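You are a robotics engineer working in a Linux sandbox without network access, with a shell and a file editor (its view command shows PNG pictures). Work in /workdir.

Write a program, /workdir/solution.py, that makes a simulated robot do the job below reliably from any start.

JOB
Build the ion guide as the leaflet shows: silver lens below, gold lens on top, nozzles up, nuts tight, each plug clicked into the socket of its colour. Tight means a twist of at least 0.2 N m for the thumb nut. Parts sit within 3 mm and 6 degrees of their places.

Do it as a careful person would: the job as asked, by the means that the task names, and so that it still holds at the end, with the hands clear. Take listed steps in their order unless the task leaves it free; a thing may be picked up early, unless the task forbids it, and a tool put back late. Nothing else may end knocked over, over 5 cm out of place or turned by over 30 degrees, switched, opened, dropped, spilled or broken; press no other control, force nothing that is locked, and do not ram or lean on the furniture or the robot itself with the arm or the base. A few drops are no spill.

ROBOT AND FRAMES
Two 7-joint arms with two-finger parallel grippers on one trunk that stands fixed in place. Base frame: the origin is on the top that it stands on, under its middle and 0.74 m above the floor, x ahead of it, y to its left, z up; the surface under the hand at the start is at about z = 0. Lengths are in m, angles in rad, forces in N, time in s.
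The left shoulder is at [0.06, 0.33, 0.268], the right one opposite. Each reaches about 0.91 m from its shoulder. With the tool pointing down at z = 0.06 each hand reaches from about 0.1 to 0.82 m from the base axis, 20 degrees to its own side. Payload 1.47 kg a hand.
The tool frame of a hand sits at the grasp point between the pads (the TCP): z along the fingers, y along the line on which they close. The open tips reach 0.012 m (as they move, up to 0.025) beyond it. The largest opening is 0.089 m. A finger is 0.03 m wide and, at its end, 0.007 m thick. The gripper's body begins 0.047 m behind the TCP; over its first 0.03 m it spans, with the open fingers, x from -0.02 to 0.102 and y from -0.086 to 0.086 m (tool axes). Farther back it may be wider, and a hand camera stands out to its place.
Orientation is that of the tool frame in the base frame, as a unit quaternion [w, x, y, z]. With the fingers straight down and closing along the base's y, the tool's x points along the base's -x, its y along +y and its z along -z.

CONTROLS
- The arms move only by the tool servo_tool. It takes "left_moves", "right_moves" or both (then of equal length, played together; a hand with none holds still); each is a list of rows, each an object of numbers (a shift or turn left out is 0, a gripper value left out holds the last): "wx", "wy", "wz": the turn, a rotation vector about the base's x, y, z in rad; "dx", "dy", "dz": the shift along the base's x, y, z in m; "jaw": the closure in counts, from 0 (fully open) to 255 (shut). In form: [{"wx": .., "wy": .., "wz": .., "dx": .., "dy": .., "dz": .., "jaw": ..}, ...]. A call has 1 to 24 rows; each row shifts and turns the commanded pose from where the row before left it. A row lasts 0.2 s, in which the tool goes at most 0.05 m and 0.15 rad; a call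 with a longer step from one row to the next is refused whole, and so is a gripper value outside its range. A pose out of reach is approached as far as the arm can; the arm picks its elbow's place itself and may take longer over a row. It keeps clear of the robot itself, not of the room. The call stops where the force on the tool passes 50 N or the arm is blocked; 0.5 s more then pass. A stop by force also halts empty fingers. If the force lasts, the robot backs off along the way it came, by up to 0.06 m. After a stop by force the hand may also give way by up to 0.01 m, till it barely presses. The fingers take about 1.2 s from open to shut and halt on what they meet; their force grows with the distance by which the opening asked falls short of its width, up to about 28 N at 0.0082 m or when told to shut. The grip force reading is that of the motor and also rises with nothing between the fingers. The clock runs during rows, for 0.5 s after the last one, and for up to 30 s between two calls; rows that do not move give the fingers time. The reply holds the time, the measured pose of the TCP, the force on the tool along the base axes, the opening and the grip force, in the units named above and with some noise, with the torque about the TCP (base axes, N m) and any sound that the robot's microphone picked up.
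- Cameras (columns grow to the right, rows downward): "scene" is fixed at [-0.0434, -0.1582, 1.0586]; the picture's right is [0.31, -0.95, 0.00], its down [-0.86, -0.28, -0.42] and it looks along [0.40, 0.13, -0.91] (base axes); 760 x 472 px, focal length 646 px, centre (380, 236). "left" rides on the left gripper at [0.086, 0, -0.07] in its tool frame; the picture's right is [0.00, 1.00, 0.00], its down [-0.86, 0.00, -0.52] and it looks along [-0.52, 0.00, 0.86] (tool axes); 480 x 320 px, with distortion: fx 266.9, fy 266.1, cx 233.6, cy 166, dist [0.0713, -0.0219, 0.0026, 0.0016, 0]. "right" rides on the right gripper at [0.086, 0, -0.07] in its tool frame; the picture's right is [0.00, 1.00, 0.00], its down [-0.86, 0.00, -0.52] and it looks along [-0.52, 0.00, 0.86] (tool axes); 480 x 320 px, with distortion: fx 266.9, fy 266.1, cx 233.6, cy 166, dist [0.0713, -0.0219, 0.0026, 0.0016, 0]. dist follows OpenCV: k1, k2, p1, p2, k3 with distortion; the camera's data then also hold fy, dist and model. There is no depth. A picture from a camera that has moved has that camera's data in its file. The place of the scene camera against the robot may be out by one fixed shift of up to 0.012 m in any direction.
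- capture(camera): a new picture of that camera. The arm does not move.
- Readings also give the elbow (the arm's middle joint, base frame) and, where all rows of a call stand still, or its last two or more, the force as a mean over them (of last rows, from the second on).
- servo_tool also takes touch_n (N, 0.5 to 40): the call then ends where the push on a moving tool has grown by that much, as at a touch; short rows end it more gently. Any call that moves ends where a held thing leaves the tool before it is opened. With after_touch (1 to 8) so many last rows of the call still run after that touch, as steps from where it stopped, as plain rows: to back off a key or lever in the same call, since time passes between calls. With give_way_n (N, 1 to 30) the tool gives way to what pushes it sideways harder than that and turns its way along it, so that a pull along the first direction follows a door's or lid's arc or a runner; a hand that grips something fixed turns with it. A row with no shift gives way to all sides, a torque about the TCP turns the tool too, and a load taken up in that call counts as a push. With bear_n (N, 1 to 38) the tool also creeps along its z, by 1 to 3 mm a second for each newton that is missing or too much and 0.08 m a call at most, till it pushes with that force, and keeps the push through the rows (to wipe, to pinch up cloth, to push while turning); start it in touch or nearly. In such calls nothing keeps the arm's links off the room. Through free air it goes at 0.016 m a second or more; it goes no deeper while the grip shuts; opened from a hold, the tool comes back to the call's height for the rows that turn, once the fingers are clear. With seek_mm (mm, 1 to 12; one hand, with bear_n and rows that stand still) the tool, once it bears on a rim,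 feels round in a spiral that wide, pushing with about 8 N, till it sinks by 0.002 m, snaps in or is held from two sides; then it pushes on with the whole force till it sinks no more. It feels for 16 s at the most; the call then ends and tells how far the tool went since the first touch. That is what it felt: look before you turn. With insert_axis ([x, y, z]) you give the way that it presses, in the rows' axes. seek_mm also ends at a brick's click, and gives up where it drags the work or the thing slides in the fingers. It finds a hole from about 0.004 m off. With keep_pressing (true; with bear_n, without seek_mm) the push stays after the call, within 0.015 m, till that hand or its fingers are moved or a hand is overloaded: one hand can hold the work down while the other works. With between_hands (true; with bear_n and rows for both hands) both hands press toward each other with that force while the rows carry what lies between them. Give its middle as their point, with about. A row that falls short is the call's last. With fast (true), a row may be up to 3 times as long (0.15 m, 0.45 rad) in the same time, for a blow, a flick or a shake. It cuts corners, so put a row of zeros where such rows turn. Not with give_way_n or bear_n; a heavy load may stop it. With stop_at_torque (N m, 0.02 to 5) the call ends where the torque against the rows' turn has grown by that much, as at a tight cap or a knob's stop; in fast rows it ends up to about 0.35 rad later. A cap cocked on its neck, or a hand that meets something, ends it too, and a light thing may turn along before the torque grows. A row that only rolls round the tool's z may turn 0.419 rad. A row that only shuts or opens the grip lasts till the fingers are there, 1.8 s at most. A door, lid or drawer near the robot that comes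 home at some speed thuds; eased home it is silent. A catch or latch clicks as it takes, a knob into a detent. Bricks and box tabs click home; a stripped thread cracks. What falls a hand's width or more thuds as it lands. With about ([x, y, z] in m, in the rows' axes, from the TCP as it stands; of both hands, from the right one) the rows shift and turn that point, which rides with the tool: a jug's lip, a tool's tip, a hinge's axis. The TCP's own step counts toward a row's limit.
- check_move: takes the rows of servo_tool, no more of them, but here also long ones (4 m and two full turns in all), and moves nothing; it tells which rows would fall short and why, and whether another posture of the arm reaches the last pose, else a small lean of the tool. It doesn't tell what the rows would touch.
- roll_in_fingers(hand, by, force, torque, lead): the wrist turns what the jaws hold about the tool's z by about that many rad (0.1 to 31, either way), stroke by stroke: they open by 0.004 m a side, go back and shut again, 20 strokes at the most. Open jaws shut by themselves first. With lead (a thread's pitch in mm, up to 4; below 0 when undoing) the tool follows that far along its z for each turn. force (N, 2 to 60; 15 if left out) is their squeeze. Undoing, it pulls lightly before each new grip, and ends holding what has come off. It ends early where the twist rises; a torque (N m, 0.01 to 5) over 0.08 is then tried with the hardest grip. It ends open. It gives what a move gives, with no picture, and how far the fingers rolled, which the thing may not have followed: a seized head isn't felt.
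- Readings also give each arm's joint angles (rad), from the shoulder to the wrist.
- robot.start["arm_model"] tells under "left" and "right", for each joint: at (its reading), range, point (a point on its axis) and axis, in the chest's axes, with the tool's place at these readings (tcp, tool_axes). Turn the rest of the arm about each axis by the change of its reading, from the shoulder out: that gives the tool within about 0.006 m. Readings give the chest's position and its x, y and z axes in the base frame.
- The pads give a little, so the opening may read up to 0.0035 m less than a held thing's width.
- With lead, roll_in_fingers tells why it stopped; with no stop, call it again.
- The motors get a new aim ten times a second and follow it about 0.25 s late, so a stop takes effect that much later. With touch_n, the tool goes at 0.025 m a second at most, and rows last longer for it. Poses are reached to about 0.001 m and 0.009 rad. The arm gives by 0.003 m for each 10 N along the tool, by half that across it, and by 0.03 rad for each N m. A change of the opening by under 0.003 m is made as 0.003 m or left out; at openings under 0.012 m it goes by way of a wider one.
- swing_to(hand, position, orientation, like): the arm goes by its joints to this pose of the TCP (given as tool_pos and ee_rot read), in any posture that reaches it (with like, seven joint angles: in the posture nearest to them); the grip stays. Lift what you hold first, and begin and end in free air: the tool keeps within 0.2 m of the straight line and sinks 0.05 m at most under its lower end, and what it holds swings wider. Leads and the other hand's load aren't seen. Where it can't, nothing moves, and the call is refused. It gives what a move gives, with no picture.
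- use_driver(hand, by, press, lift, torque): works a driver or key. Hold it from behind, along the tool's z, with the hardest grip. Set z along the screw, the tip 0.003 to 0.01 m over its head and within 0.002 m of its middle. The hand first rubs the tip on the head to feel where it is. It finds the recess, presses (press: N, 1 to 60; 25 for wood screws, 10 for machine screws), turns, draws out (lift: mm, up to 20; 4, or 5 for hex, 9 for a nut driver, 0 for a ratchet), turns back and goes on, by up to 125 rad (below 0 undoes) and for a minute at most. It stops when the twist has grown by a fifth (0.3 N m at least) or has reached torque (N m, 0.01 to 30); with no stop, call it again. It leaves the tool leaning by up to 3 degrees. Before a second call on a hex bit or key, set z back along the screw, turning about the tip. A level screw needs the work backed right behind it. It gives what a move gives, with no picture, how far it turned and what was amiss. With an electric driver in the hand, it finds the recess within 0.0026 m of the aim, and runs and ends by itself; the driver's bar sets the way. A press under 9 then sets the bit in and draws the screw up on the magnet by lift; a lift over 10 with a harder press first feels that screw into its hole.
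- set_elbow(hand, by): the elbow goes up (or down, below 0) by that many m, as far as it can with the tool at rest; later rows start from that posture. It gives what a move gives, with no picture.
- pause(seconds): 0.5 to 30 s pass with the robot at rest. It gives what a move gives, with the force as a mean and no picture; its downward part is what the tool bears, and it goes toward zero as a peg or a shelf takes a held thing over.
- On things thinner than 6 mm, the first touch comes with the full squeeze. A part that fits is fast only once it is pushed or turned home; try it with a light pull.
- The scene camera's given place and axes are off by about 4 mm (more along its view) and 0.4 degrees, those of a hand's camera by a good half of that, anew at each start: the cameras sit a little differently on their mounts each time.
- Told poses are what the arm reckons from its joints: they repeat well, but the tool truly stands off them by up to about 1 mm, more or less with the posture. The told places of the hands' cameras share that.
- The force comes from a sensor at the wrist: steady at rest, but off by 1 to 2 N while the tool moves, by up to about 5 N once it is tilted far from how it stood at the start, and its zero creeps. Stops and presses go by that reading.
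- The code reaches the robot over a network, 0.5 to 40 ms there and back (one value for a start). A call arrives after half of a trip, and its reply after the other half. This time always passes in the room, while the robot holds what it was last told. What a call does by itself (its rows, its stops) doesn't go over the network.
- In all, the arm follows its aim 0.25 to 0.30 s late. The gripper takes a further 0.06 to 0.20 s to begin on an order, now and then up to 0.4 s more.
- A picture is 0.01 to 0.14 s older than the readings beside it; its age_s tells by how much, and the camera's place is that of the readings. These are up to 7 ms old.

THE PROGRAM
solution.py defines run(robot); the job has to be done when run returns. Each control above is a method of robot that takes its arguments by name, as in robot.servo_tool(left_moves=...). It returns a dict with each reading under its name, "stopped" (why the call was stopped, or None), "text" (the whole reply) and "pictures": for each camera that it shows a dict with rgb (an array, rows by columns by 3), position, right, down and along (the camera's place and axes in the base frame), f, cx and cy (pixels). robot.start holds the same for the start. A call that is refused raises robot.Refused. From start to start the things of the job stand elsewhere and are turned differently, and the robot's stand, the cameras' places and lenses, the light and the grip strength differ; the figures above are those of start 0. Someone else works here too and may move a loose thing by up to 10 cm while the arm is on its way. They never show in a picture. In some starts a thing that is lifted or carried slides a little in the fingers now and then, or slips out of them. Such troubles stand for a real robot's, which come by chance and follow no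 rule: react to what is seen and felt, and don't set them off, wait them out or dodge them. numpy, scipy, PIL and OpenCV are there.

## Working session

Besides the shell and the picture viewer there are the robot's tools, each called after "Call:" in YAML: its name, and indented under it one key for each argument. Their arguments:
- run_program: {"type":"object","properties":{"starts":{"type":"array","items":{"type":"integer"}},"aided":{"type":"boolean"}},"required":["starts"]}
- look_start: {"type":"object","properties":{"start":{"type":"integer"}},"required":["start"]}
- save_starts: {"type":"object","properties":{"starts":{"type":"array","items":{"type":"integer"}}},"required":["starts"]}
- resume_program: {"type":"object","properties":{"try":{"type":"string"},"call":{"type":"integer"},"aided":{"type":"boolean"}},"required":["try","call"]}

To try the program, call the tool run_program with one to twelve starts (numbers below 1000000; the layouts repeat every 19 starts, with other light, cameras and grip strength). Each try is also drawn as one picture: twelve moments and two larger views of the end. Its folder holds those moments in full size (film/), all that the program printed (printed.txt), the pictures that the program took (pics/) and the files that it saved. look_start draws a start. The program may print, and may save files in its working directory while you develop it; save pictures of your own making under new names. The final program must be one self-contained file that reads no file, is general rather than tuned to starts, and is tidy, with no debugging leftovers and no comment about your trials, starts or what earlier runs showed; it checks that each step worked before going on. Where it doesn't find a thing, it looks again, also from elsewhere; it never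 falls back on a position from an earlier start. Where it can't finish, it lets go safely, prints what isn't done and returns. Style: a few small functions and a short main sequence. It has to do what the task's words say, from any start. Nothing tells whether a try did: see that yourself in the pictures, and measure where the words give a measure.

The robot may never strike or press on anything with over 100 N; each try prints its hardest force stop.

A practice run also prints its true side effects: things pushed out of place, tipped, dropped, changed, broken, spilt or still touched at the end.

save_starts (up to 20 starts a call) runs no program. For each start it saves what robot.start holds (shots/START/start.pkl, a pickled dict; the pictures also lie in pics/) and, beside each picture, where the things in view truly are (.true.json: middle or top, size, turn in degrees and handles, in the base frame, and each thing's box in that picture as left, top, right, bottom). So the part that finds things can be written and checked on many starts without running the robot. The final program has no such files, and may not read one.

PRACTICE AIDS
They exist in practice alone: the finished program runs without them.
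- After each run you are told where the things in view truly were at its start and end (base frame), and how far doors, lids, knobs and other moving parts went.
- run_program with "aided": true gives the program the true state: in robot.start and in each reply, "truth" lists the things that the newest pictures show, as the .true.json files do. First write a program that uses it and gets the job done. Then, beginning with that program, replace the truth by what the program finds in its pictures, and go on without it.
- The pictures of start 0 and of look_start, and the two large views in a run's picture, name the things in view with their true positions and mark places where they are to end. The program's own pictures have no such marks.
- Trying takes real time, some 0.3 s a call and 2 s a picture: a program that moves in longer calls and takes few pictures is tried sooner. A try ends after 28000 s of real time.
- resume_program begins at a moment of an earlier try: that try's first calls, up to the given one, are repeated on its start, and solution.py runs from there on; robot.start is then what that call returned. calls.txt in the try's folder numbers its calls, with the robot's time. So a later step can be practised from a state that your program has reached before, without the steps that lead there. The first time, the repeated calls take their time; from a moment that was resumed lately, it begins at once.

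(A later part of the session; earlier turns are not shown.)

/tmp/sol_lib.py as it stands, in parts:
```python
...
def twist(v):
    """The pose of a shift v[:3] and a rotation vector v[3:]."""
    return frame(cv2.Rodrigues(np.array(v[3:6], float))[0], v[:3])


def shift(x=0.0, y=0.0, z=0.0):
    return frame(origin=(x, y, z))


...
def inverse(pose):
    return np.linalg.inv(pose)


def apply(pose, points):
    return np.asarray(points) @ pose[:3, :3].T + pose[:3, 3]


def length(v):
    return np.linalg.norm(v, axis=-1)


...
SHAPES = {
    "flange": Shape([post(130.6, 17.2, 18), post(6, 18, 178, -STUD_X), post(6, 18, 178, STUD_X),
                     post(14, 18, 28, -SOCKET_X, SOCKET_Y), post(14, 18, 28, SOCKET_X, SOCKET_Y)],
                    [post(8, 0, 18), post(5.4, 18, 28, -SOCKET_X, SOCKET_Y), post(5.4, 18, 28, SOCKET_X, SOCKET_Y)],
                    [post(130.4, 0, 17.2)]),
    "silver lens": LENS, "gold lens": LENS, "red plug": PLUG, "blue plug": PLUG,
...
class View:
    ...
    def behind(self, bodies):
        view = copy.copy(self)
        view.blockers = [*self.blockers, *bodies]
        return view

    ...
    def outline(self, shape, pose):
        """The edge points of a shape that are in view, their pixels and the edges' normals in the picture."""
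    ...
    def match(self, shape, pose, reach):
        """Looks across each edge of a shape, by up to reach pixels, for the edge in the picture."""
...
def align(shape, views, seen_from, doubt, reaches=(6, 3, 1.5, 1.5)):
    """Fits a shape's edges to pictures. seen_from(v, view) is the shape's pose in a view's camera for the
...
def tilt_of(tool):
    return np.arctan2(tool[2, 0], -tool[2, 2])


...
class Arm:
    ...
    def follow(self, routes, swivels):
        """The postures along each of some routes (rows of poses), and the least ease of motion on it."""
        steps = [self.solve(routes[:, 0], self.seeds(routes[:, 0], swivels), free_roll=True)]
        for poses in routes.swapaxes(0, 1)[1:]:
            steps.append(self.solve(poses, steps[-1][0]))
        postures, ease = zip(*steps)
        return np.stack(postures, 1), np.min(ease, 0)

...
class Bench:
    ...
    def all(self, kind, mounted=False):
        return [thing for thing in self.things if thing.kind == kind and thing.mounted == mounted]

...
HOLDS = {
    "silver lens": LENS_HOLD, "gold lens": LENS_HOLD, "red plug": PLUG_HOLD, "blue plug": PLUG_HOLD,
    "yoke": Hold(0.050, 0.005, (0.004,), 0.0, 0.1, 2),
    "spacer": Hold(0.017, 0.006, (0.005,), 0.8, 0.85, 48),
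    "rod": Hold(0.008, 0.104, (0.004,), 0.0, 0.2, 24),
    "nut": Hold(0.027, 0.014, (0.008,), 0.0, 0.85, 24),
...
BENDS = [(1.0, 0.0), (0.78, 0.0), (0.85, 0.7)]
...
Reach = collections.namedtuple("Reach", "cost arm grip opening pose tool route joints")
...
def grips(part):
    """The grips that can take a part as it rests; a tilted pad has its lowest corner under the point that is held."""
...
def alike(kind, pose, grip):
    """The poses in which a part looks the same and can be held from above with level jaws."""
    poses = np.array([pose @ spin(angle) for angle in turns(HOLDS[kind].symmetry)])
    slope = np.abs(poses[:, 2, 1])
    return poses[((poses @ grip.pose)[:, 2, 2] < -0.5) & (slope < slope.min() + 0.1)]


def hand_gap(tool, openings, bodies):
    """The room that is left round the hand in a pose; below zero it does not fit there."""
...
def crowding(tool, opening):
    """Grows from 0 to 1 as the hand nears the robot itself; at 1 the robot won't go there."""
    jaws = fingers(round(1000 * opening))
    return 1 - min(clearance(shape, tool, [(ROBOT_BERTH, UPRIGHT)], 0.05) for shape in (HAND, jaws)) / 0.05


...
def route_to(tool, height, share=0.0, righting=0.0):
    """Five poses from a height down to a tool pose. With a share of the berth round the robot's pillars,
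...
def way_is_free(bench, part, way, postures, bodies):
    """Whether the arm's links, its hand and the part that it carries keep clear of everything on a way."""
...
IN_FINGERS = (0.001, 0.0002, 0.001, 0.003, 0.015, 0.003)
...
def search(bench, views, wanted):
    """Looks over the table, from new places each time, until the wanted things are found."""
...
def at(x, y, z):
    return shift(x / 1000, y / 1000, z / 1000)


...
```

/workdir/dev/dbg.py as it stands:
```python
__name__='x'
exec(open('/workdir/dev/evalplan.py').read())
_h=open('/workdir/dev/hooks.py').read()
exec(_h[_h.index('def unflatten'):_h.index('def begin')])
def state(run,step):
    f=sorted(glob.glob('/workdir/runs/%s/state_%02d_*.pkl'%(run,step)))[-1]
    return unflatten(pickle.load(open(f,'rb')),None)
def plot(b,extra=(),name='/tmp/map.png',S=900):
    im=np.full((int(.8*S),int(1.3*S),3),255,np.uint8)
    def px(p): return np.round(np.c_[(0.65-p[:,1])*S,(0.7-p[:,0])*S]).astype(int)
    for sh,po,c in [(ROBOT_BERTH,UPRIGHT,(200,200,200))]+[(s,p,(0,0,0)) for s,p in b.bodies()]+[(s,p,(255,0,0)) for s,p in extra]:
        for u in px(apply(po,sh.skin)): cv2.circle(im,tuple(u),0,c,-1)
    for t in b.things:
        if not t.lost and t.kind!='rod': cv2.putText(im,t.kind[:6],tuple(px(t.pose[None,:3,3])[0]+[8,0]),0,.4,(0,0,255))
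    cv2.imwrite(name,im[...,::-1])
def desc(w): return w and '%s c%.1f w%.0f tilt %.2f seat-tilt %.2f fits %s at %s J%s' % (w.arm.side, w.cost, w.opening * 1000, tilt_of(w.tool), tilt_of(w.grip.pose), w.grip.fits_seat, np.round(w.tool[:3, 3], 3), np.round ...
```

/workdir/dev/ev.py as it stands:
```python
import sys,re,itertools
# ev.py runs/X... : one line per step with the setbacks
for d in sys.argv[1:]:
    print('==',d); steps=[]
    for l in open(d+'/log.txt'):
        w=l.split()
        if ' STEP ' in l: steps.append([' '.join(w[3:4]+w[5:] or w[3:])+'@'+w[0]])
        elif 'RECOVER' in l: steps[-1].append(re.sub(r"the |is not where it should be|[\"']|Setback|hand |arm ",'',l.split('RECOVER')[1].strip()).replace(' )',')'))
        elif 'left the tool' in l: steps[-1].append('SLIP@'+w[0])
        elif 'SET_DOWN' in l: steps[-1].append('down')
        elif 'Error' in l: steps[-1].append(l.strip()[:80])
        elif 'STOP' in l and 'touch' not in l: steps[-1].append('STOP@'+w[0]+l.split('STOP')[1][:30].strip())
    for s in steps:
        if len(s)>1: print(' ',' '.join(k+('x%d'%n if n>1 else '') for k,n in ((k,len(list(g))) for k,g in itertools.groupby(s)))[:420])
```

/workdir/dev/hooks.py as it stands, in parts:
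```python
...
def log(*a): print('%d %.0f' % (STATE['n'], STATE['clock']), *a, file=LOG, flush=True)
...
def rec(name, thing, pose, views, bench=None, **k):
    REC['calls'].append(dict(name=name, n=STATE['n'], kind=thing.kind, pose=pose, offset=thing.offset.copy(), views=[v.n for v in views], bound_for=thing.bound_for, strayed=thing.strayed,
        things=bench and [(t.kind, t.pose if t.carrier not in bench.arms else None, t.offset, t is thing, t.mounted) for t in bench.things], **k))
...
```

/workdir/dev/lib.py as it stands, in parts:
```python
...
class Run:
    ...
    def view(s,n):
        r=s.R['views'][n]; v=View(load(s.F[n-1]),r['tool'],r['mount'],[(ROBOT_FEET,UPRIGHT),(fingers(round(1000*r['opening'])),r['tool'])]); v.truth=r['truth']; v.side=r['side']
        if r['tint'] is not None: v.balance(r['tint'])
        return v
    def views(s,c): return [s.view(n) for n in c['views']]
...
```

View /tmp/a.png

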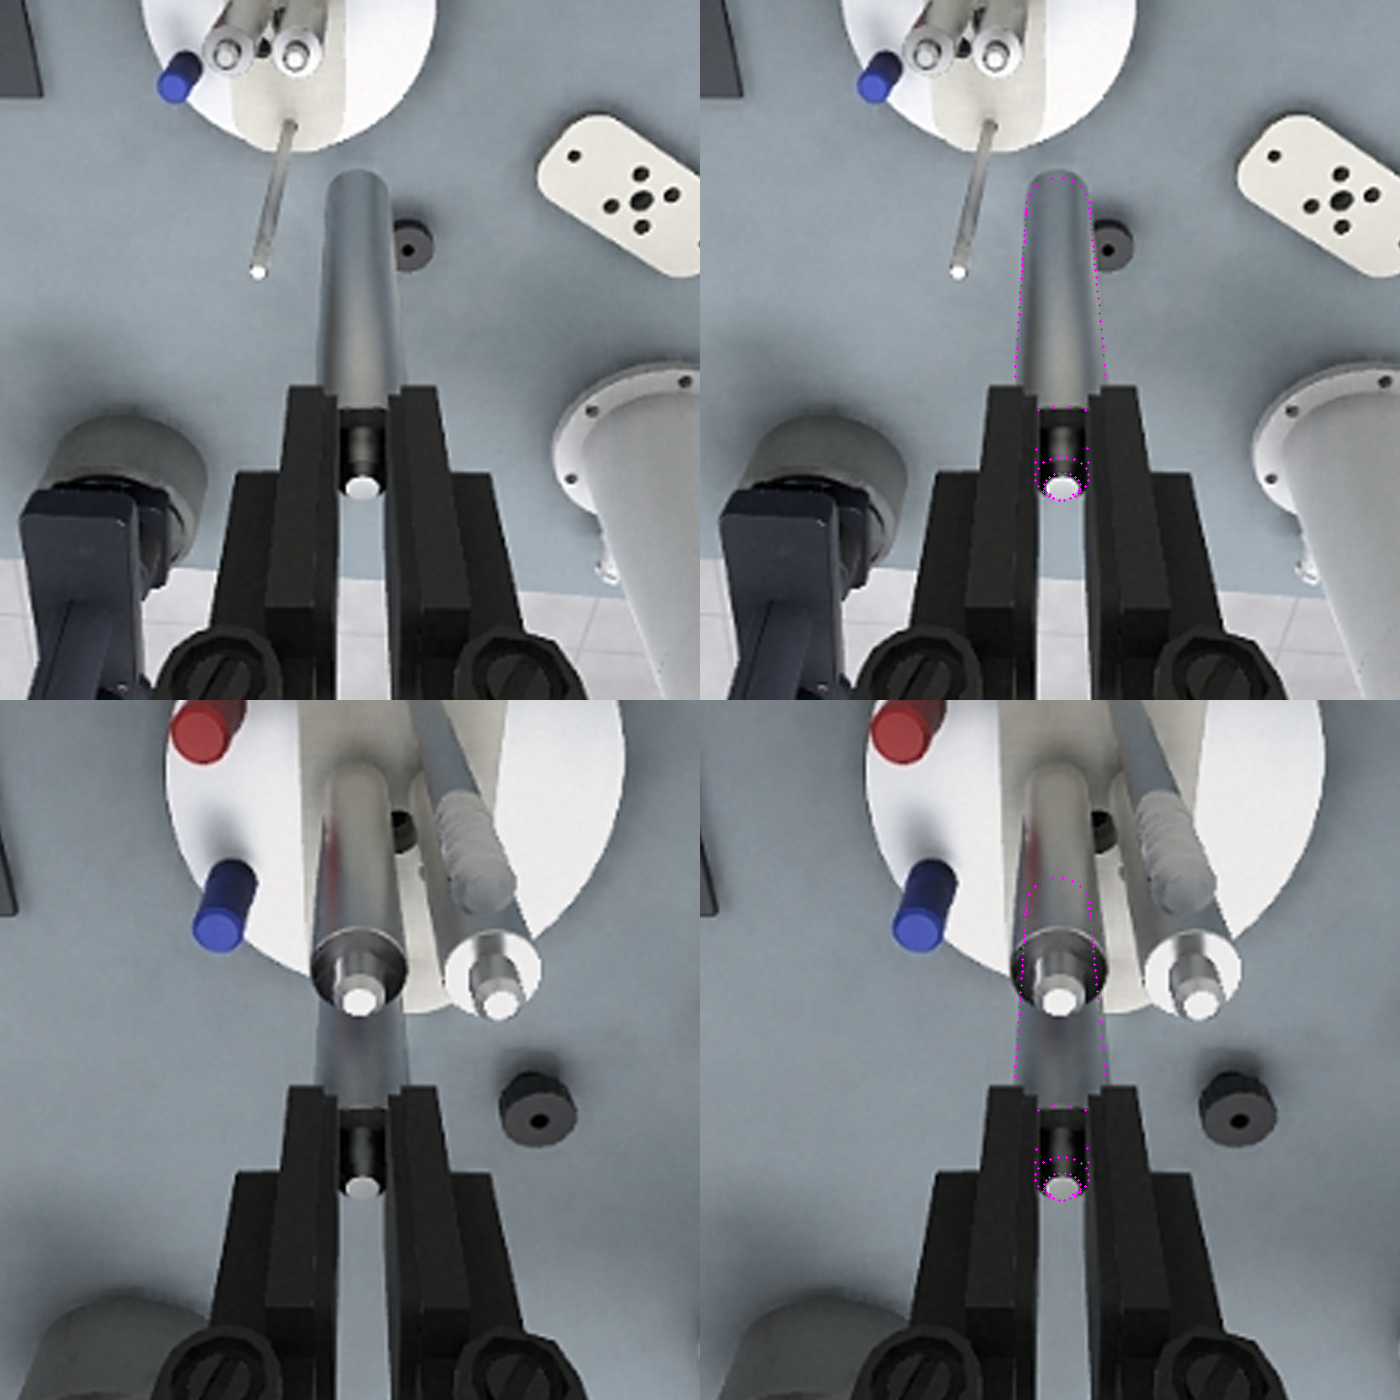

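```bash
cd /workdir && python - <<'EOF'
import glob,re,numpy as np
for d in sorted(glob.glob('runs/02[36]_start*')):
    last=None;k=0
    for l in open(d+'/log.txt'):
        if 'MOUNT' in l or 'SET_DOWN' in l: k=0
        m=re.match(r'(\d+) \d+\s+held (.*) q (\S+) moved \[(.*?)\] \[(.*?)\] err \[(.*?)\] tilt (\d+)',l)
        if m:
            k+=1
            mv=np.array(m[4].split(),float); e=np.array(m[6].split(),float)
            if (np.linalg.norm(mv)>2.5 or np.linalg.norm(e)>3) and k<=3 and '023' not in d: print(d[5:],m[1],m[2],'k',k,'q',m[3],mv,np.array(m[5].split(),float),'err',e,'tilt',m[7])
EOF
for d in runs/026_start*; do echo $d $(grep -c "STOP touch.*" $d/log.txt) $(python - <<EOF
import re
o=[];n=0;cur=None
for l in open('$d/log.txt'):
    if ' MOUNT ' in l:
        if cur and n: o.append('%s:%d'%(cur,n))
        cur=l.split()[3]+'@'+l.split()[0]; n=0
    elif "-10.] " in l.replace('  ',' ') and 'STOP touch' in l: n+=1
if cur and n: o.append('%s:%d'%(cur,n))
print(*o)
EOF
); done
```

```text
026_start62 412 rod k 2 q 0.79 [-0.3  0.  -0.4] [-0.001  0.005  0.   ] err [-3.2  0.2  0.2] tilt 0
026_start63 423 rod k 3 q 0.57 [12.9  0.  -2.9] [ 0.     0.247 -0.   ] err [-8.2  7.2  2.7] tilt 2
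026_start64 298 yoke k 1 q 0.94 [ 0.  -0.1  5.3] [-0.     0.005 -0.   ] err [0.2 0.8 0.6] tilt 0
026_start64 302 yoke k 2 q 0.92 [ 0.3 -0.1  4.9] [-0.     0.008 -0.   ] err [0.2 0.7 0.6] tilt 0
026_start69 216 silver lens k 1 q 0.49 [ 0.1  0.  -0.2] [ 0.    -0.004 -0.   ] err [ 0.1 -0.4  6.1] tilt 0
026_start69 220 silver lens k 2 q 0.77 [ 0.3 -0.   4.6] [ 0.     0.007 -0.   ] err [ 0.5 -0.3  1.3] tilt 0
026_start69 377 yoke k 1 q 0.53 [-0.  -0.  -0.5] [ 0.    -0.001  0.001] err [-0.5 -0.3  6.9] tilt 0
026_start69 381 yoke k 2 q 0.93 [ 0.3 -0.   4.9] [-0.     0.002  0.   ] err [-1.1  0.1  1.1] tilt 0
026_start69 478 rod k 2 q 0.61 [7.3 0.2 0.4] [-0.001  0.161  0.   ] err [ 5.9 -0.3 -0.9] tilt 0
026_start69 566 rod k 1 q 0.55 [-7.8  0.2  7.6] [-0.002 -0.122 -0.   ] err [-3.3 -1.6 -7.7] tilt 6
runs/026_start62 23 red@132:2 blue@192:8 rod@400:2 rod@466:2 nut@628:2 nut@664:2
runs/026_start63 26 red@132:2 blue@165:2 rod@385:13 spacer@553:1 gold@627:2 nut@664:2 nut@700:2
runs/026_start64 46 rod@413:25 rod@515:9 rod@605:2 spacer@671:3 nut@771:2 nut@807:2
runs/026_start65 10 rod@412:2 rod@448:2 rod@484:2 nut@764:1
runs/026_start66 27 red@116:18 spacer@276:2 rod@436:2 nut@702:2
runs/026_start67 23 red@116:4 blue@232:4 spacer@304:2 rod@403:2 rod@439:7 rod@520:2
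runs/026_start68 13 rod@383:2 rod@419:2 rod@455:2 rod@491:2 nut@671:2
runs/026_start69 36 red@133:4 blue@173:2 spacer@238:3 rod@430:2 rod@466:22
runs/026_start70 10 blue@231:7
runs/026_start71 35
runs/026_start72 1
runs/026_start92 14 rod@327:2 rod@363:2 rod@399:2 rod@435:2 nut@632:2
```

```bash
cd /workdir && cat > dev/evalrod.py <<'EOF'
exec(open('/workdir/dev/dbg.py').read())
import os
KIND=sys.argv[1]
def cases():
  for d in sorted(glob.glob('/workdir/runs/02[6-9]_start*')):
    if not os.path.exists(d+'/rec.pkl'): continue
    R=Run(d); k=9
    for c in R.calls:
        if c['name']!='held' or KIND not in c['kind']: continue
        if len(c['views'])==2: k=0
        k+=1
        if k>2: continue
        V=R.views(c); T=[t for t in V[-1].truth if NAMES.get(t['name'])==c['kind']]
        if not T: continue
        sh=SHAPES[c['kind']]; m=apply(V[-1].tool@c['as_taken'],sh.middle); t=min(T,key=lambda t:length(m-t['centre']))
        if length(m-t['centre'])>0.012: continue
        bodies=[(SHAPES[kk],p) for kk,p,_,_,_ in c['things'] if p is not None and p[2,3]>-1]
        V=[v.behind(bodies) for v in V]
        for v in V: v.rgb=v.tones=None
        yield dict(run=d[-2:],n=c['n'],k=k,kind=c['kind'],V=V,taken=c['as_taken'],true=apply(inverse(V[-1].tool),t['centre']),tilt=t['tilt'])
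C=list(cases()); pickle.dump([{k:v for k,v in c.items() if k!='V'} for c in C],open('/tmp/c.pkl','wb'))
def fit(c,doubt,reaches=(10,5,2.5,1.5)):
    kind=c['kind']; pads=shift(*apply(c['taken'],[0,0,HOLDS[kind].height])); rest=inverse(pads)@c['taken']
    v,share=align(SHAPES[kind],c['V'],lambda w,view: inverse(view.mount)@pads@twist(w)@rest,doubt,reaches)
    return pads@twist(v)@rest,share,v
EOF
cat > /tmp/t.py <<'EOF'
import sys; sys.argv=['x','rod']
exec(open('/workdir/dev/evalrod.py').read())
sh=SHAPES['rod']
for c in C:
    vis=np.mean([len(v.outline(sh,v.tool@c['taken'])[0]) for v in c['V']])
    t=(c['true']-apply(c['taken'],sh.middle))*1000
    o=[]
    for doubt in (IN_FINGERS,(0.001,0.0002,0.001,0.003,0.04,0.003)):
        p,s,v=fit(c,doubt); o.append('e%s s%.2f x%.1f p%.3f'%(np.round((apply(p,sh.middle)-c['true'])*1000,1),s,v[0]*1000,v[4]))
    print(c['run'],c['n'],c['k'],'vis%d'%vis,'true',np.round(t,1),c['tilt'],*o)
EOF
python /tmp/t.py
```

```text
62 378 1 vis106 true [ 1.2 -0.1  0.2] 1 e[-0.5  0.1 -0.7] s0.88 x-0.5 p0.023 e[-0.5  0.1 -0.5] s0.88 x-0.7 p0.026
62 382 2 vis106 true [ 2.1 -0.   0.2] 0 e[-1.7 -0.  -0.6] s0.87 x-0.4 p0.016 e[-1.5 -0.  -0.4] s0.89 x-0.6 p0.024
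62 408 1 vis105 true [ 2.4 -0.8  0. ] 2 e[-1.2  0.8 -0.7] s0.87 x-0.3 p0.029 e[-1.2  0.8 -0.4] s0.87 x-0.5 p0.033
62 412 2 vis64 true [ 2.8 -0.6 -0.3] 0 e[-3.1  0.6 -0.1] s0.79 x-0.6 p0.005 e[-2.4  0.6 -0. ] s0.83 x-0.6 p0.020
62 444 1 vis106 true [2.5 0.3 0. ] 1 e[-1.2 -0.1 -0.3] s0.86 x0.1 p0.025 e[-1.3 -0.1 -0.1] s0.86 x-0.1 p0.028
62 448 2 vis106 true [ 2.3  0.1 -0.3] 0 e[-1.4  0.1 -0. ] s0.81 x0.1 p0.017 e[-1.   0.1  0.1] s0.80 x-0.1 p0.027
62 474 1 vis105 true [2.2 0.8 0.4] 1 e[-1.1 -0.6 -0.3] s0.87 x0.1 p0.020 e[-1.2 -0.6 -0.1] s0.87 x-0.1 p0.022
62 478 2 vis76 true [ 2.2  0.1 -0.6] 0 e[-2.1 -0.   0.7] s0.72 x-0.0 p0.002 e[-1.   0.1  0.5] s0.66 x0.1 p0.021
63 333 1 vis105 true [ 1.4 -0.2  0.5] 2 e[-0.7  0.  -1.3] s0.75 x-0.7 p0.028 e[-0.6  0.  -1. ] s0.76 x-0.9 p0.034
63 337 2 vis105 true [ 1.8 -0.5 -0.4] 0 e[-1.3  0.4 -0.5] s0.73 x-0.5 p0.020 e[-0.9  0.4 -0.2] s0.80 x-0.7 p0.032
63 363 1 vis105 true [0.8 0.3 0.4] 1 e[-0.3 -0.3 -0.7] s0.84 x-0.4 p0.019 e[-0.4 -0.3 -0.5] s0.84 x-0.6 p0.022
63 367 2 vis105 true [ 1.4 -0.1 -0.1] 0 e[-0.9  0.1 -0.4] s0.79 x-0.3 p0.015 e[-0.8  0.1 -0.2] s0.81 x-0.5 p0.022
63 393 1 vis107 true [ 1.7  0.1 -0.3] 2 e[-0.7 -0.1 -0.1] s0.80 x-0.4 p0.027 e[-0.8 -0.1  0.1] s0.81 x-0.7 p0.031
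63 397 2 vis65 true [ 1.8 -0.3  0.1] 0 e[-2.4  0.3 -0.2] s0.81 x-0.7 p0.002 e[-1.6  0.3 -0.2] s0.84 x-0.7 p0.018
63 454 1 vis107 true [ 0.2 -1.3 -0.3] 1 e[-1.   0.8 -0.3] s0.84 x-1.0 p0.004 e[-1.   0.8 -0.2] s0.85 x-1.1 p0.005
63 458 2 vis107 true [ 0.3 -0.6 -0.7] 0 e[-0.9  0.2 -0.1] s0.78 x-0.7 p0.003 e[-0.9  0.2 -0.1] s0.78 x-0.8 p0.005
63 484 1 vis105 true [ 2.  -0.   0.1] 1 e[-1.2  0.1 -0. ] s0.84 x-0.0 p0.015 e[-1.3  0.1  0.1] s0.85 x-0.2 p0.017
63 488 2 vis105 true [ 2.  -0.2 -0.3] 0 e[-1.1  0.3  0.2] s0.80 x0.1 p0.015 e[-1.1  0.3  0.3] s0.80 x-0.0 p0.018
64 391 1 vis105 true [ 1.6 -0.6 -0.2] 1 e[-0.6  0.7 -0.1] s0.87 x-0.2 p0.024 e[-0.7  0.7  0.2] s0.87 x-0.4 p0.027
64 395 2 vis105 true [2.5 0.3 0. ] 0 e[-1.7 -0.2 -0.3] s0.89 x-0.1 p0.020 e[-1.6 -0.2 -0.1] s0.90 x-0.3 p0.026
64 421 1 vis106 true [ 2.2 -0.7 -0.2] 1 e[-1.1  0.5 -0.2] s0.80 x0.0 p0.022 e[-1.2  0.5 -0. ] s0.80 x-0.2 p0.026
64 425 2 vis64 true [ 1.8 -0.6 -0.1] 0 e[-2.   0.5 -0.3] s0.65 x-0.2 p0.001 e[-1.8  0.5 -0.3] s0.65 x-0.2 p0.005
64 523 1 vis106 true [-2.7  0.9 -0.4] 4 e[ 1.  -0.5  0.5] s0.68 x-0.8 p-0.017 e[ 0.7 -0.5  0.3] s0.71 x-0.6 p-0.027
64 527 2 vis106 true [-2.6  0.7 -0.4] 3 e[ 2.1 -0.6  0.4] s0.65 x-0.5 p0.000 e[ 2.1 -0.6  0.4] s0.65 x-0.5 p-0.000
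64 582 1 vis106 true [ 2.2 -0.5  0.5] 1 e[-1.2  0.6 -0.8] s0.76 x-0.1 p0.023 e[-1.2  0.6 -0.5] s0.77 x-0.4 p0.028
64 586 2 vis106 true [ 2.5 -0.3  0.2] 0 e[-1.5  0.4 -0.6] s0.85 x-0.0 p0.021 e[-1.4  0.4 -0.4] s0.85 x-0.3 p0.028
64 613 1 vis105 true [1.6 1.3 0.3] 2 e[-0.6 -0.9 -0.4] s0.79 x-0.1 p0.020 e[-0.4 -0.9 -0.1] s0.82 x-0.3 p0.029
64 617 2 vis65 true [2.9 1.1 0.4] 0 e[-2.7 -1.1 -0.5] s0.78 x-0.1 p0.007 e[-1.  -1.1 -0.5] s0.79 x-0.0 p0.040
65 390 1 vis105 true [1.8 0.5 1.6] 2 e[-0.7 -0.3 -1.1] s0.81 x-0.2 p0.027 e[-0.7 -0.3 -0.8] s0.83 x-0.4 p0.032
65 394 2 vis105 true [ 1.4 -0.2  1.2] 0 e[-0.8  0.4 -1.2] s0.75 x0.1 p0.009 e[ 0.1  0.4 -0.9] s0.81 x-0.1 p0.031
65 420 1 vis107 true [1.6 0.3 0.3] 2 e[-0.6  0.1 -0.9] s0.80 x-0.4 p0.027 e[-0.5  0.1 -0.6] s0.80 x-0.6 p0.034
65 424 2 vis67 true [ 1.6 -0.1 -0.4] 1 e[-1.8  0.2 -0.2] s0.75 x-0.4 p0.005 e[-1.1  0.3 -0.1] s0.71 x-0.5 p0.020
65 456 1 vis105 true [2.  0.1 0. ] 2 e[-0.9  0.1 -0.3] s0.87 x-0.4 p0.029 e[-0.9  0.1  0. ] s0.87 x-0.7 p0.035
65 460 2 vis64 true [ 1.8 -0.1  0.4] 0 e[-2.3  0.2 -0.5] s0.78 x-0.6 p0.002 e[-1.9  0.2 -0.5] s0.81 x-0.6 p0.009
65 492 1 vis106 true [ 1.8 -0.2  0.1] 2 e[-0.7  0.6 -0.8] s0.84 x-0.2 p0.028 e[-0.7  0.6 -0.5] s0.85 x-0.5 p0.031
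65 496 2 vis82 true [1.5 0.9 0.5] 0 e[-1.7 -0.6 -1. ] s0.76 x-0.4 p0.005 e[-0.7 -0.7 -0.9] s0.76 x-0.5 p0.027
66 384 1 vis105 true [ 2.2  0.  -0. ] 1 e[-1.1 -0.1 -0.2] s0.85 x-0.1 p0.024 e[-1.2 -0.   0. ] s0.85 x-0.3 p0.026
66 388 2 vis105 true [ 1.9 -0.1 -0.1] 0 e[-2.   0.2 -0.1] s0.66 x-0.3 p0.005 e[-1.   0.2  0.1] s0.71 x-0.4 p0.027
66 414 1 vis105 true [ 1.  -0.1  0.4] 1 e[-0.6 -0.  -0.3] s0.88 x-0.4 p0.017 e[-0.6 -0.  -0.2] s0.88 x-0.6 p0.020
66 418 2 vis105 true [ 0.9 -0.1 -0.1] 0 e[-0.5  0.  -0.3] s0.78 x-0.2 p0.012 e[-0.2  0.  -0.1] s0.81 x-0.3 p0.019
66 444 1 vis105 true [ 2.2 -0.3 -0.4] 1 e[-1.2  0.5  0.1] s0.86 x-0.2 p0.024 e[-1.3  0.4  0.4] s0.86 x-0.4 p0.027
66 448 2 vis63 true [ 2.4 -0.   0.1] 0 e[-2.8 -0.  -0.2] s0.85 x-0.5 p0.002 e[-2.5 -0.  -0.2] s0.84 x-0.5 p0.009
66 480 1 vis105 true [2.1 0.5 0.3] 1 e[-1.2 -0.1 -0.5] s0.85 x-0.2 p0.022 e[-1.3 -0.1 -0.3] s0.84 x-0.4 p0.024
66 484 2 vis80 true [ 1.5 -0.  -0. ] 0 e[-0.9  0.2 -0.2] s0.86 x-0.1 p0.015 e[-0.5  0.2 -0. ] s0.89 x-0.3 p0.026
67 411 1 vis107 true [ 1.8  0.3 -0.3] 2 e[-0.7 -0.2 -0.2] s0.87 x-0.4 p0.030 e[-0.8 -0.2  0.1] s0.87 x-0.7 p0.034
67 415 2 vis107 true [ 2.3  0.3 -0.3] 0 e[-2.5 -0.3 -0.1] s0.77 x-0.5 p0.005 e[-1.3 -0.3  0.1] s0.85 x-0.6 p0.032
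67 447 1 vis106 true [ 2.4 -1.3  0. ] 2 e[-1.4  1.  -0.2] s0.74 x-0.1 p0.023 e[-1.2  1.   0.1] s0.77 x-0.4 p0.033
67 451 2 vis64 true [ 2.7 -0.5 -0.2] 1 e[-2.8  0.4 -0. ] s0.57 x-0.1 p0.002 e[-2.5  0.4  0.1] s0.59 x-0.2 p0.009
67 498 1 vis107 true [ 2.5 -0.2  0.3] 2 e[-1.4  0.3 -0.5] s0.82 x-0.2 p0.025 e[-1.5  0.3 -0.3] s0.82 x-0.5 p0.029
67 502 2 vis107 true [2.3 0.4 0.1] 0 e[-1.7 -0.3 -0.4] s0.76 x-0.1 p0.014 e[-1.2 -0.3 -0.2] s0.80 x-0.4 p0.030
67 528 1 vis107 true [ 1.2 -0.3 -0.2] 1 e[-0.8  0.4 -0.1] s0.78 x-0.5 p0.016 e[-0.9  0.4  0.1] s0.79 x-0.6 p0.018
67 532 2 vis103 true [2.  0.6 0.3] 0 e[-2.6 -0.6 -0.6] s0.71 x-0.5 p-0.000 e[-2.  -0.6 -0.6] s0.71 x-0.5 p0.010
68 391 1 vis105 true [ 1.6  0.1 -0. ] 2 e[-0.7 -0.3 -0.2] s0.66 x-0.3 p0.023 e[-0.7 -0.3  0.1] s0.69 x-0.5 p0.028
68 395 2 vis105 true [ 1.8 -0.2  0.4] 1 e[-1.4  0.  -0.7] s0.65 x-0.3 p0.014 e[-0.9  0.1 -0.4] s0.70 x-0.5 p0.027
68 427 1 vis105 true [ 1.5 -0.  -0.1] 1 e[-0.4  0.3 -0.1] s0.83 x-0.0 p0.023 e[-0.5  0.3  0.1] s0.83 x-0.3 p0.026
68 431 2 vis64 true [1.9 0.6 0. ] 0 e[-2.  -0.6 -0. ] s0.73 x-0.2 p0.001 e[-2.  -0.7 -0. ] s0.69 x-0.2 p0.002
68 463 1 vis106 true [ 1.3  0.1 -0. ] 1 e[-0.7  0.1 -0.3] s0.78 x-0.5 p0.023 e[-0.7  0.1 -0.1] s0.80 x-0.7 p0.026
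68 467 2 vis65 true [ 0.9  0.3 -0.3] 0 e[-1.6 -0.3 -0. ] s0.66 x-0.7 p-0.000 e[-1.5 -0.3 -0.1] s0.66 x-0.7 p-0.000
68 499 1 vis107 true [ 1.9 -0.2 -0.7] 2 e[-1.2 -0.   0.5] s0.79 x-0.4 p0.021 e[-0.9 -0.   0.8] s0.84 x-0.7 p0.033
68 503 2 vis67 true [ 1.6  0.  -0.4] 1 e[-2.1 -0.1  0.3] s0.77 x-0.6 p-0.000 e[-2.2 -0.1  0.3] s0.75 x-0.6 p-0.001
69 408 1 vis107 true [ 1.5 -0.7  0.4] 1 e[-0.7  0.6 -0.6] s0.84 x-0.4 p0.025 e[-0.8  0.6 -0.4] s0.85 x-0.7 p0.030
69 412 2 vis107 true [ 1.  -0.2 -0.2] 0 e[-0.1  0.2 -0.1] s0.84 x-0.1 p0.020 e[ 0.1  0.2 -0.1] s0.87 x-0.4 p0.029
69 438 1 vis105 true [ 2.2 -0.   0.2] 1 e[-1.1  0.  -0.5] s0.81 x-0.1 p0.023 e[-1.2  0.  -0.2] s0.80 x-0.3 p0.027
69 442 2 vis64 true [ 1.5 -0.   0.1] 0 e[-1.5 -0.  -0.3] s0.80 x-0.2 p0.004 e[-0.8 -0.  -0.3] s0.81 x-0.2 p0.017
69 474 1 vis107 true [ 1.6 -0.4 -0.3] 1 e[-0.4  0.5  0.1] s0.87 x-0.1 p0.025 e[-0.5  0.5  0.3] s0.86 x-0.3 p0.029
69 478 2 vis66 true [ 1.5 -0.7 -0.3] 0 e[-1.6  0.6  0.2] s0.60 x-0.3 p0.004 e[0.1 0.7 0.1] s0.58 x-0.2 p0.035
92 335 1 vis105 true [2.3 0.6 0.2] 2 e[-1.2 -0.6 -0.5] s0.78 x-0.3 p0.028 e[-1.3 -0.6 -0.2] s0.77 x-0.6 p0.032
92 339 2 vis105 true [ 2.  -0.  -0.2] 0 e[-1.7  0.1 -0.2] s0.75 x-0.3 p0.012 e[-1.   0.1  0. ] s0.81 x-0.5 p0.030
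92 371 1 vis97 true [ 1.9 -0.1 -0.1] 1 e[-0.7  0.2 -0.4] s0.81 x-0.1 p0.026 e[-0.8  0.2 -0.2] s0.81 x-0.3 p0.029
92 375 2 vis56 true [ 1.9 -0.4  0.2] 0 e[-2.2  0.3 -0.5] s0.73 x-0.4 p0.003 e[-1.3  0.3 -0.5] s0.78 x-0.3 p0.019
92 407 1 vis97 true [ 2.  -0.2  0.4] 1 e[-0.9  0.4 -1. ] s0.86 x-0.2 p0.025 e[-0.9  0.4 -0.8] s0.86 x-0.4 p0.028
92 411 2 vis55 true [ 1.5  0.1 -0.3] 0 e[-1.8 -0.1 -0.3] s0.81 x-0.4 p0.001 e[-1.6 -0.1 -0.2] s0.81 x-0.4 p0.005
92 443 1 vis106 true [1.7 0.2 0.4] 1 e[-1.  -0.1 -0.6] s0.77 x-0.2 p0.019 e[-1.  -0.1 -0.4] s0.78 x-0.4 p0.021
92 447 2 vis81 true [ 1.6 -0.  -0. ] 0 e[-1.6  0.1  0. ] s0.81 x-0.3 p0.005 e[-0.9  0.1  0.1] s0.81 x-0.4 p0.021
```

```bash
cd /workdir && cat > dev/evalentry.py <<'EOF'
exec(open('/workdir/dev/dbg.py').read())
import os,re
# for each entry: errors (along, across) of held part and anchor, and the offset of every try from the first aim
for d in sys.argv[2:]:
    R=Run(d.replace('runs/','')); L=open(d+'/log.txt').read().split('\n')
    for i,l in enumerate(L):
        if ' MOUNT ' not in l or sys.argv[1] not in l: continue
        k=0; out=[]; tries=[]; tool=None
        for m in L[i+1:]:
            if ' STEP ' in m or 'RECOVER' in m: break
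            e=re.search(r'err \[(.*?)\]',m)
            if ' held ' in m:
                k+=1; c=R.at(int(m.split()[0]),'held')[0]; tool=R.R['views'][c['views'][-1]]['tool']; y=tool[:3,1]; A=np.array([np.cross(y,[0,0,1]),y,[0,0,1]])
            if e and tool is not None and k<=2 and not tries: out.append(m.split()[2][0]+str(np.round(A@np.array(e[1].split(),float),1)))
            if "'touch_n': 6" in m:
                p=np.array(re.search(r'-> \[(.*?)\]',m)[1].split(),float); tries.append((p,'STOP' in m))
        if not tries: continue
        p0=tries[0][0]
        print(d[-2:],l.split()[0],'tilt',l.split('tilt')[1][:6],*out,'n',len(tries),'in at',np.round((A@(tries[-1][0]-p0))[:2],1) if not tries[-1][1] else 'NEVER')
EOF
python dev/evalentry.py plug runs/026_start*; python dev/evalentry.py rod runs/026_start6[2-6]
```

```text
62 132 tilt  -0.77 h[ 0.4 -0.  -0.4] m[-1.5  0.3 -0.6] h[ 0.3 -0.5  0.2] n 3 in at [0.5 0.4]
62 192 tilt  -0.60 h[ 0.9 -0.3  0.6] m[-0.6  0.1  0.4] h[ 0.7 -0.3  0.7] n 9 in at [ 0.9 -1.4]
63 132 tilt  -0.60 h[-0.2 -0.2 -0.1] m[-1.1  0.6  0.3] h[0.3 0.6 0.6] n 3 in at [0.5 0.5]
63 165 tilt  -0.60 m[-1.4  0.5  0.1] n 3 in at [0.3 0.1]
64 136 tilt  -0.77 h[-1.1 -0.2  0.2] m[-0.4  0.4 -0.1] h[-0.9 -0.2  0.4] n 1 in at [0. 0.]
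64 164 tilt  -0.60 m[-1.   0.5 -0.3] n 1 in at [0. 0.]
65 115 tilt  -0.77 h[ 0.2  0.5 -0.7] m[ 0.4  0.6 -0.6] h[-0.1 -0.4  0.3] n 1 in at [0. 0.]
65 143 tilt  -0.77 h[-0.7 -0.  -0.1] m[-0.5  0.3  0. ] h[-0.1 -0.4  0.2] n 1 in at [0. 0.]
66 116 tilt  -0.60 h[ 0.2 -0.6  0. ] m[-0.8  0.4  0.6] h[ 0.2 -0.7  0.2] n 19 in at [-0.5 -0. ]
66 218 tilt  -0.77 m[ 1.  -0.3 -0.8] n 1 in at [0. 0.]
67 116 tilt  -0.60 h[0.4 0.1 0.9] m[0.7 0.2 0.1] h[ 0.2 -0.3  0.7] n 5 in at [ 0.  -0.6]
67 232 tilt  -0.77 m[0.1 0.2 0.3] n 5 in at [-0.  -0.6]
68 189 tilt  -0.60 h[ 0.7 -0.1  0.6] m[ 0.   0.  -0.2] h[ 0.6 -0.2  0.5] n 1 in at [0. 0.]
68 216 tilt  -0.77 m[-0.3 -0.3 -0.2] n 1 in at [0. 0.]
69 133 tilt  -0.60 h[ 0.8 -0.2  0.4] m[ 1.1 -0.4  0. ] h[ 0.8 -0.3  0.8] n 5 in at [ 0.2 -0.4]
69 173 tilt  -0.77 m[-0.7 -0.4  0.2] n 3 in at [0.9 0.4]
70 187 tilt  -0.60 h[ 0.3 -1.1 -0.1] m[ 0.2 -0.6  0. ] h[-0.1 -0.6 -0.6] n 1 in at [0. 0.]
70 231 tilt  -0.60 h[ 0.2 -0.2 -0.2] m[ 0.1  0.  -0.3] h[ 1.9 -0.4  0.1] n 8 in at [1.3 0.4]
92 135 tilt  -0.60 h[0.4 0.6 0.1] m[0.  0.  0.1] h[ 0.4  0.1 -0.1] n 1 in at [0. 0.]
92 178 tilt  -0.77 m[ 0.1 -0.4  0.4] h[0.  0.  0.8] n 1 in at [0. 0.]
62 370 tilt  0.00  h[0.5 0.1 0.7] m[-0.3 -0.1  0.4] h[ 1.7 -0.1  0.6] m[-0.1 -0.2  0.6] n 1 in at [0. 0.]
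62 400 tilt  0.00  h[1.1 0.7 0.7] m[-0.8  0.2  0. ] h[3.1 0.6 0.2] m[ 0.7 -0.5  0.5] n 3 in at [1.3 0.5]
62 436 tilt  -0.00 h[ 1.2 -0.1  0.3] m[0.1 0.2 0.2] h[1.3 0.  0.1] m[-0.2 -0.1  0.8] n 1 in at [0. 0.]
62 466 tilt  -0.00 h[ 1.2 -0.6  0.3] m[-0.4 -0.   0.7] h[ 2.1 -0.  -0.6] m[-0.5  0.4  1. ] n 3 in at [ 0.5 -0.1]
63 325 tilt  0.00  h[0.6 0.1 1.3] m[ 0.1 -0.   0. ] h[1.3 0.3 0.5] m[ 0.5 -0.2  0.5] n 1 in at [0. 0.]
63 355 tilt  0.00  h[ 0.3 -0.3  0.7] m[-0.1  0.3  0.3] h[0.9 0.1 0.4] m[0.4 0.1 1. ] n 1 in at [0. 0.]
63 385 tilt  -0.00 h[ 0.7 -0.1  0.1] m[-0.  -0.1 -0.1] h[2.4 0.3 0.3] m[-0.3 -0.2  0.7] n 15 in at [-2.3  0. ]
63 446 tilt  -0.00 h[1.  0.8 0.3] m[-0.8  0.5  0.4] h[0.8 0.2 0.1] m[0.1 0.3 1.4] n 1 in at [0. 0.]
63 476 tilt  -0.00 h[1.2 0.1 0. ] m[0.2 0.6 0.2] h[ 1.1  0.3 -0.2] m[ 0.  -0.2  1.2] n 1 in at [0. 0.]
64 383 tilt  0.00  h[0.5 0.7 0.1] m[0.6 0.6 0.2] h[ 1.7 -0.2  0.3] m[0.3 0.3 0.3] n 1 in at [0. 0.]
64 413 tilt  -0.00 h[1.1 0.5 0.2] m[-0.2  0.4 -0.1] h[1.9 0.6 0.4] m[-0.2  0.2  0.3] n 25 in at NEVER
64 515 tilt  -0.00 h[-1.  -0.5 -0.5] m[-0.4 -1.4 -0.4] h[-2.1 -0.7 -0.4] m[ 0.6 -0.1  0.6] n 10 in at [-2.5 -1.1]
64 574 tilt  -0.00 h[1.1 0.6 0.8] m[ 0.5 -0.1 -0.2] h[1.4 0.4 0.6] m[0.1 0.7 0.9] n 1 in at [0. 0.]
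64 605 tilt  0.00  h[ 0.6 -0.9  0.4] m[-0.8 -0.8 -0.4] h[ 2.6 -1.1  0.6] m[ 0.9 -1.1  0.9] n 3 in at [2.  0.5]
65 382 tilt  -0.00 h[ 0.7 -0.3  1.1] m[-0.1 -0.2  0. ] h[0.8 0.4 1.2] m[ 0.4 -0.5  0.2] n 1 in at [0. 0.]
65 412 tilt  -0.00 h[0.6 0.1 0.9] m[0.1 0.  0.2] h[1.8 0.3 0.3] m[0.5 0.1 0.5] n 3 in at [ 1.7 -0.6]
65 448 tilt  0.00  h[0.9 0.1 0.3] m[0.  0.  0.2] h[2.3 0.2 0.6] m[0.3 0.3 0.2] n 3 in at [0.3 0.4]
65 484 tilt  -0.00 h[0.7 0.6 0.8] m[ 0.4 -0.1  0.3] h[ 1.7 -0.7  1.1] m[-0.3 -0.2  0.5] n 3 in at [2.3 0.2]
66 376 tilt  0.00  h[ 1.  -0.1  0.2] m[-0.4 -0.2  0. ] h[2.  0.2 0.1] m[ 0.5 -0.1  0.3] n 1 in at [0. 0.]
66 406 tilt  0.00  h[ 0.6 -0.   0.3] m[-0.  -0.5  0.3] h[ 0.5 -0.   0.3] m[ 0.2 -0.3  0.5] n 1 in at [0. 0.]
66 436 tilt  -0.00 h[ 1.2  0.4 -0.1] m[0.1 0.3 0.2] h[2.8 0.  0.3] m[0.2 0.1 0.5] n 3 in at [ 1.6 -0.1]
66 472 tilt  -0.00 h[ 1.3 -0.2  0.5] m[-0.2  0.1 -0.1] h[0.9 0.2 0.2] m[-0.3 -0.2  0.4] n 1 in at [0. 0.]
```

```bash
cd /workdir && for d in runs/01[6-9]* runs/02*; do [ -f $d/log.txt ] && python - <<EOF
import re
L=open('$d/log.txt').read().split('\n'); cur='';o=[];mode=''
for i,l in enumerate(L):
    if ' STEP ' in l: cur=' '.join(l.split()[3:4]+l.split()[5:])
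    if 'MOUNT' in l or 'SET_DOWN' in l or 'PICK' in l: mode=l.split()[2]; n0=int(l.split()[0])
    if 'left the tool' in l:
        loc=[m for m in L[i:] if 'LOCATE' in m][:1]
        o.append('%s %s+%d %s %s => %s'%(cur,mode,int(l.split()[0])-n0,l.split()[3],re.search(r'-> (\[.*?\])',l)[1],loc and loc[0].split('LOCATE')[1][:100]))
for x in o: print('$d'[5:],re.sub(r'\s+',' ',x))
EOF
done; python dev/ev.py runs/026_start6[2-68] runs/026_start92 runs/023*
```

```text
016_start3 yoke PICK+12 servo [ 92.8 -65.5 197.1] => []
016_start3 rod PICK+9 servo [ 395.1 -217.9 276.7] => []
016_start7 silver PICK+9 servo [336.3 291.7 180.8] => []
016_start7 rod PICK+10 servo [ 378.3 -197. 297.2] => []
018_start3 13 gold lens PICK+11 servo [407.1 208.2 250. ] => gold lens 3.1s [0.393 0.208 0.021] axis [ 0. -0. 1.] err [-0. 0.3 0.5] tilt 0 yaw -91.0
018_start4 3 spacer MOUNT+17 servo [328.6 -63. 134. ] => spacer 5.2s [0.264 0.3 0.009] axis [-1. -0.01 -0. ] err [ 6.4 -0.1 2.5] tilt 0 yaw 165.0
023_start57 2 silver lens PICK+11 servo [344.7 220.2 177.1] => silver lens 2.9s [0.345 0.22 0.021] axis [-0. -0. 1.] err [ 1.4 -0.8 0.1] tilt 0 yaw -98.0
023_start60 10 yoke MOUNT+3 servo [346.2 32. 223.1] => yoke 2.8s [0.472 0.041 0.005] axis [-0. -0. 1.] err [-0.2 -0.4 0.1] tilt 180 yaw -94.0
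026_start64 6 rod PICK+11 servo [ 378.4 -197.3 255.6] => rod 7.0s [ 0.378 -0.197 0.057] axis [0. 0. 1.] err [-0.8 -0.2 0.4] tilt 0 yaw -98.0
026_start65 5 yoke PICK+11 servo [141.6 -98.6 251.1] => yoke 2.1s [ 0.142 -0.102 0.005] axis [0. 0. 1.] err [-0.5 -0.8 0.1] tilt 0 yaw 171.0
026_start70 2 silver lens MOUNT+3 servo [220.9 103.3 266.3] => silver lens 10.3s [0.219 0.094 0.173] axis [ 0.17 -0.1 0.98] err [-0.2 0.7 0.5] tilt 12 yaw 164
== runs/026_start62
  0 red plug@105 down
  1 blue plug@155 down (something is in way of blue plug)
  5 yoke@325 Blocked(left found no way)
== runs/026_start63
  0 red plug@105 down
  5 yoke@281 Blocked(left cant get down there)
  8 rod@375 Blocked(right did not get through)
  10 yoke@496 down
  12 spacer@578 Blocked(right found no way)x2
== runs/026_start64
  0 red plug@105 Blocked(right cant get down there) down
  4 spacer@242 Blocked(right did not get through)
  6 rod@310 SLIP@321 Missing(rod)
  7 rod@403 (rod does not go in) down Blocked(right did not get through)
== runs/026_start65
  5 yoke@255 Blocked(right found no way)x2 down SLIP@289 Missing(yoke)
  10 yoke@510 Blocked(right found no way)x4 down
  11 spacer@568 Missing(spacer)
== runs/026_start66
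  1 blue plug@191 down
  10 yoke@492 Missing(yoke) down
  11 spacer@596 Blocked(right cant get down there)
  15 nut@728 Blocked(left cant get down there)
== runs/026_start68
  0 red plug@105 Missing(red plug) down
  5 yoke@325 down
  10 yoke@517 down Blocked(left cant get down there)
== runs/026_start92
  0 red plug@105 Blocked(right cant get down there) down
  1 blue plug@152 down
  10 yoke@461 Blocked(right cant get down there)x2
  11 spacer@498 Blocked(left cant get down there)
== runs/023_start57
  0 red plug@105 down
  1 blue plug@149 down
  2 silver lens@194 SLIP@205 Missing(silver lens)
  7 rod@421 Missing(rod) Blocked(no rod can be reached)
== runs/023_start58
  0 red plug@105 Blocked(right cant get down there) Blocked(left cant get down there)x2 down
  1 blue plug@166 Blocked(left found no way)
  5 yoke@290 Missing(yoke) down
  10 yoke@539 down
== runs/023_start59
  0 red plug@105 down
  1 blue plug@156 down
  10 yoke@469 down
  14 nut@616 Blocked(left found no way)x2
== runs/023_start60
  3 spacer@226 Missing(spacer)
  10 yoke@509 Blocked(left found no way) down SLIP@543 Missing(yoke) Blocked(no yoke can be reached)
== runs/023_start61
  0 red plug@105 down
  1 blue plug@149 down
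  10 yoke@440 down
  15 nut@608 Blocked(right cant get down there)
== runs/023_start73
  0 red plug@105 Blocked(right cant get down there) down
  1 blue plug@158 down (blue plug does not click in) down
  5 yoke@399 Blocked(right cant get down there)x2
  12 spacer@631 Blocked(left cant get down there)x2 Missing(spacer) Blocked(no spacer can be reached) Blocked(left cant get down there) Blocked(no spacer can be reached) Blocked(left cant get down there) Blocked(no spacer can be reached) Blocked(left cant get down there) Blocked(no spacer can be reached) Blocked(left cant get down there) Blocked(no spacer can be reached) Blocked(left cant get down there) Blocked(no spa
```

```bash
cd /workdir && cat > /tmp/t.py <<'EOF'
exec(open('/workdir/dev/dbg.py').read())
b=state('026_start67',10)
p=b.all('yoke')[0]; bodies=b.bodies(p)
for g in grips(p):
  for k,pose in enumerate(alike('yoke',p.pose,g)):
    tool=pose@g.pose; c=crowding(tool,.064); gap=hand_gap(tool,(.05,.064),bodies)
    if c<1.1 and gap>-0.003:
        o=[]
        for a in b.arms:
            routes=np.array(3*[route_to(tool,.285,*bd) for bd in BENDS]); sw=np.repeat([0,-.7,.7],3)
            P,e=a.follow(routes,sw); 
            fr=[way_is_free(b,p,Reach(0,a,g,.064,pose,tool,routes[i],None),P[i],bodies) if e[i]>.04 else None for i in range(9)]
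            o.append(''.join('-' if f is None else 'Y' if f else 'n' for f in fr))
        print(np.round(tool[:3,3],3),'tilt %.2f'%tilt_of(tool),'lean',np.round(-tool[:2,2],2),'crowd %.2f gap %.3f'%(c,gap),o)
plot(b)
EOF
python /tmp/t.py
```

```text
[0.183 0.313 0.028] tilt -0.60 lean [0.22 0.52] crowd 1.10 gap 0.010 ['---Yn----', '---------']
[0.183 0.315 0.028] tilt -0.68 lean [0.25 0.58] crowd 1.04 gap 0.012 ['YY-YYYYY-', '---------']
[0.183 0.313 0.028] tilt 0.60 lean [0.22 0.52] crowd 1.09 gap 0.010 ['-------n-', '---------']
[0.184 0.317 0.028] tilt 0.80 lean [0.28 0.66] crowd 0.96 gap 0.017 ['------YYY', '---------']
[0.158 0.255 0.028] tilt 0.80 lean [-0.28 -0.66] crowd 1.07 gap 0.011 ['YY-nYY---', '--n-n---n']
[0.186 0.321 0.026] tilt 0.97 lean [0.33 0.76] crowd 0.91 gap 0.021 ['------YYY', '---------']
[0.156 0.251 0.026] tilt 0.97 lean [-0.33 -0.76] crowd 1.07 gap 0.018 ['---nnY---', 'nnnnnY--n']
```

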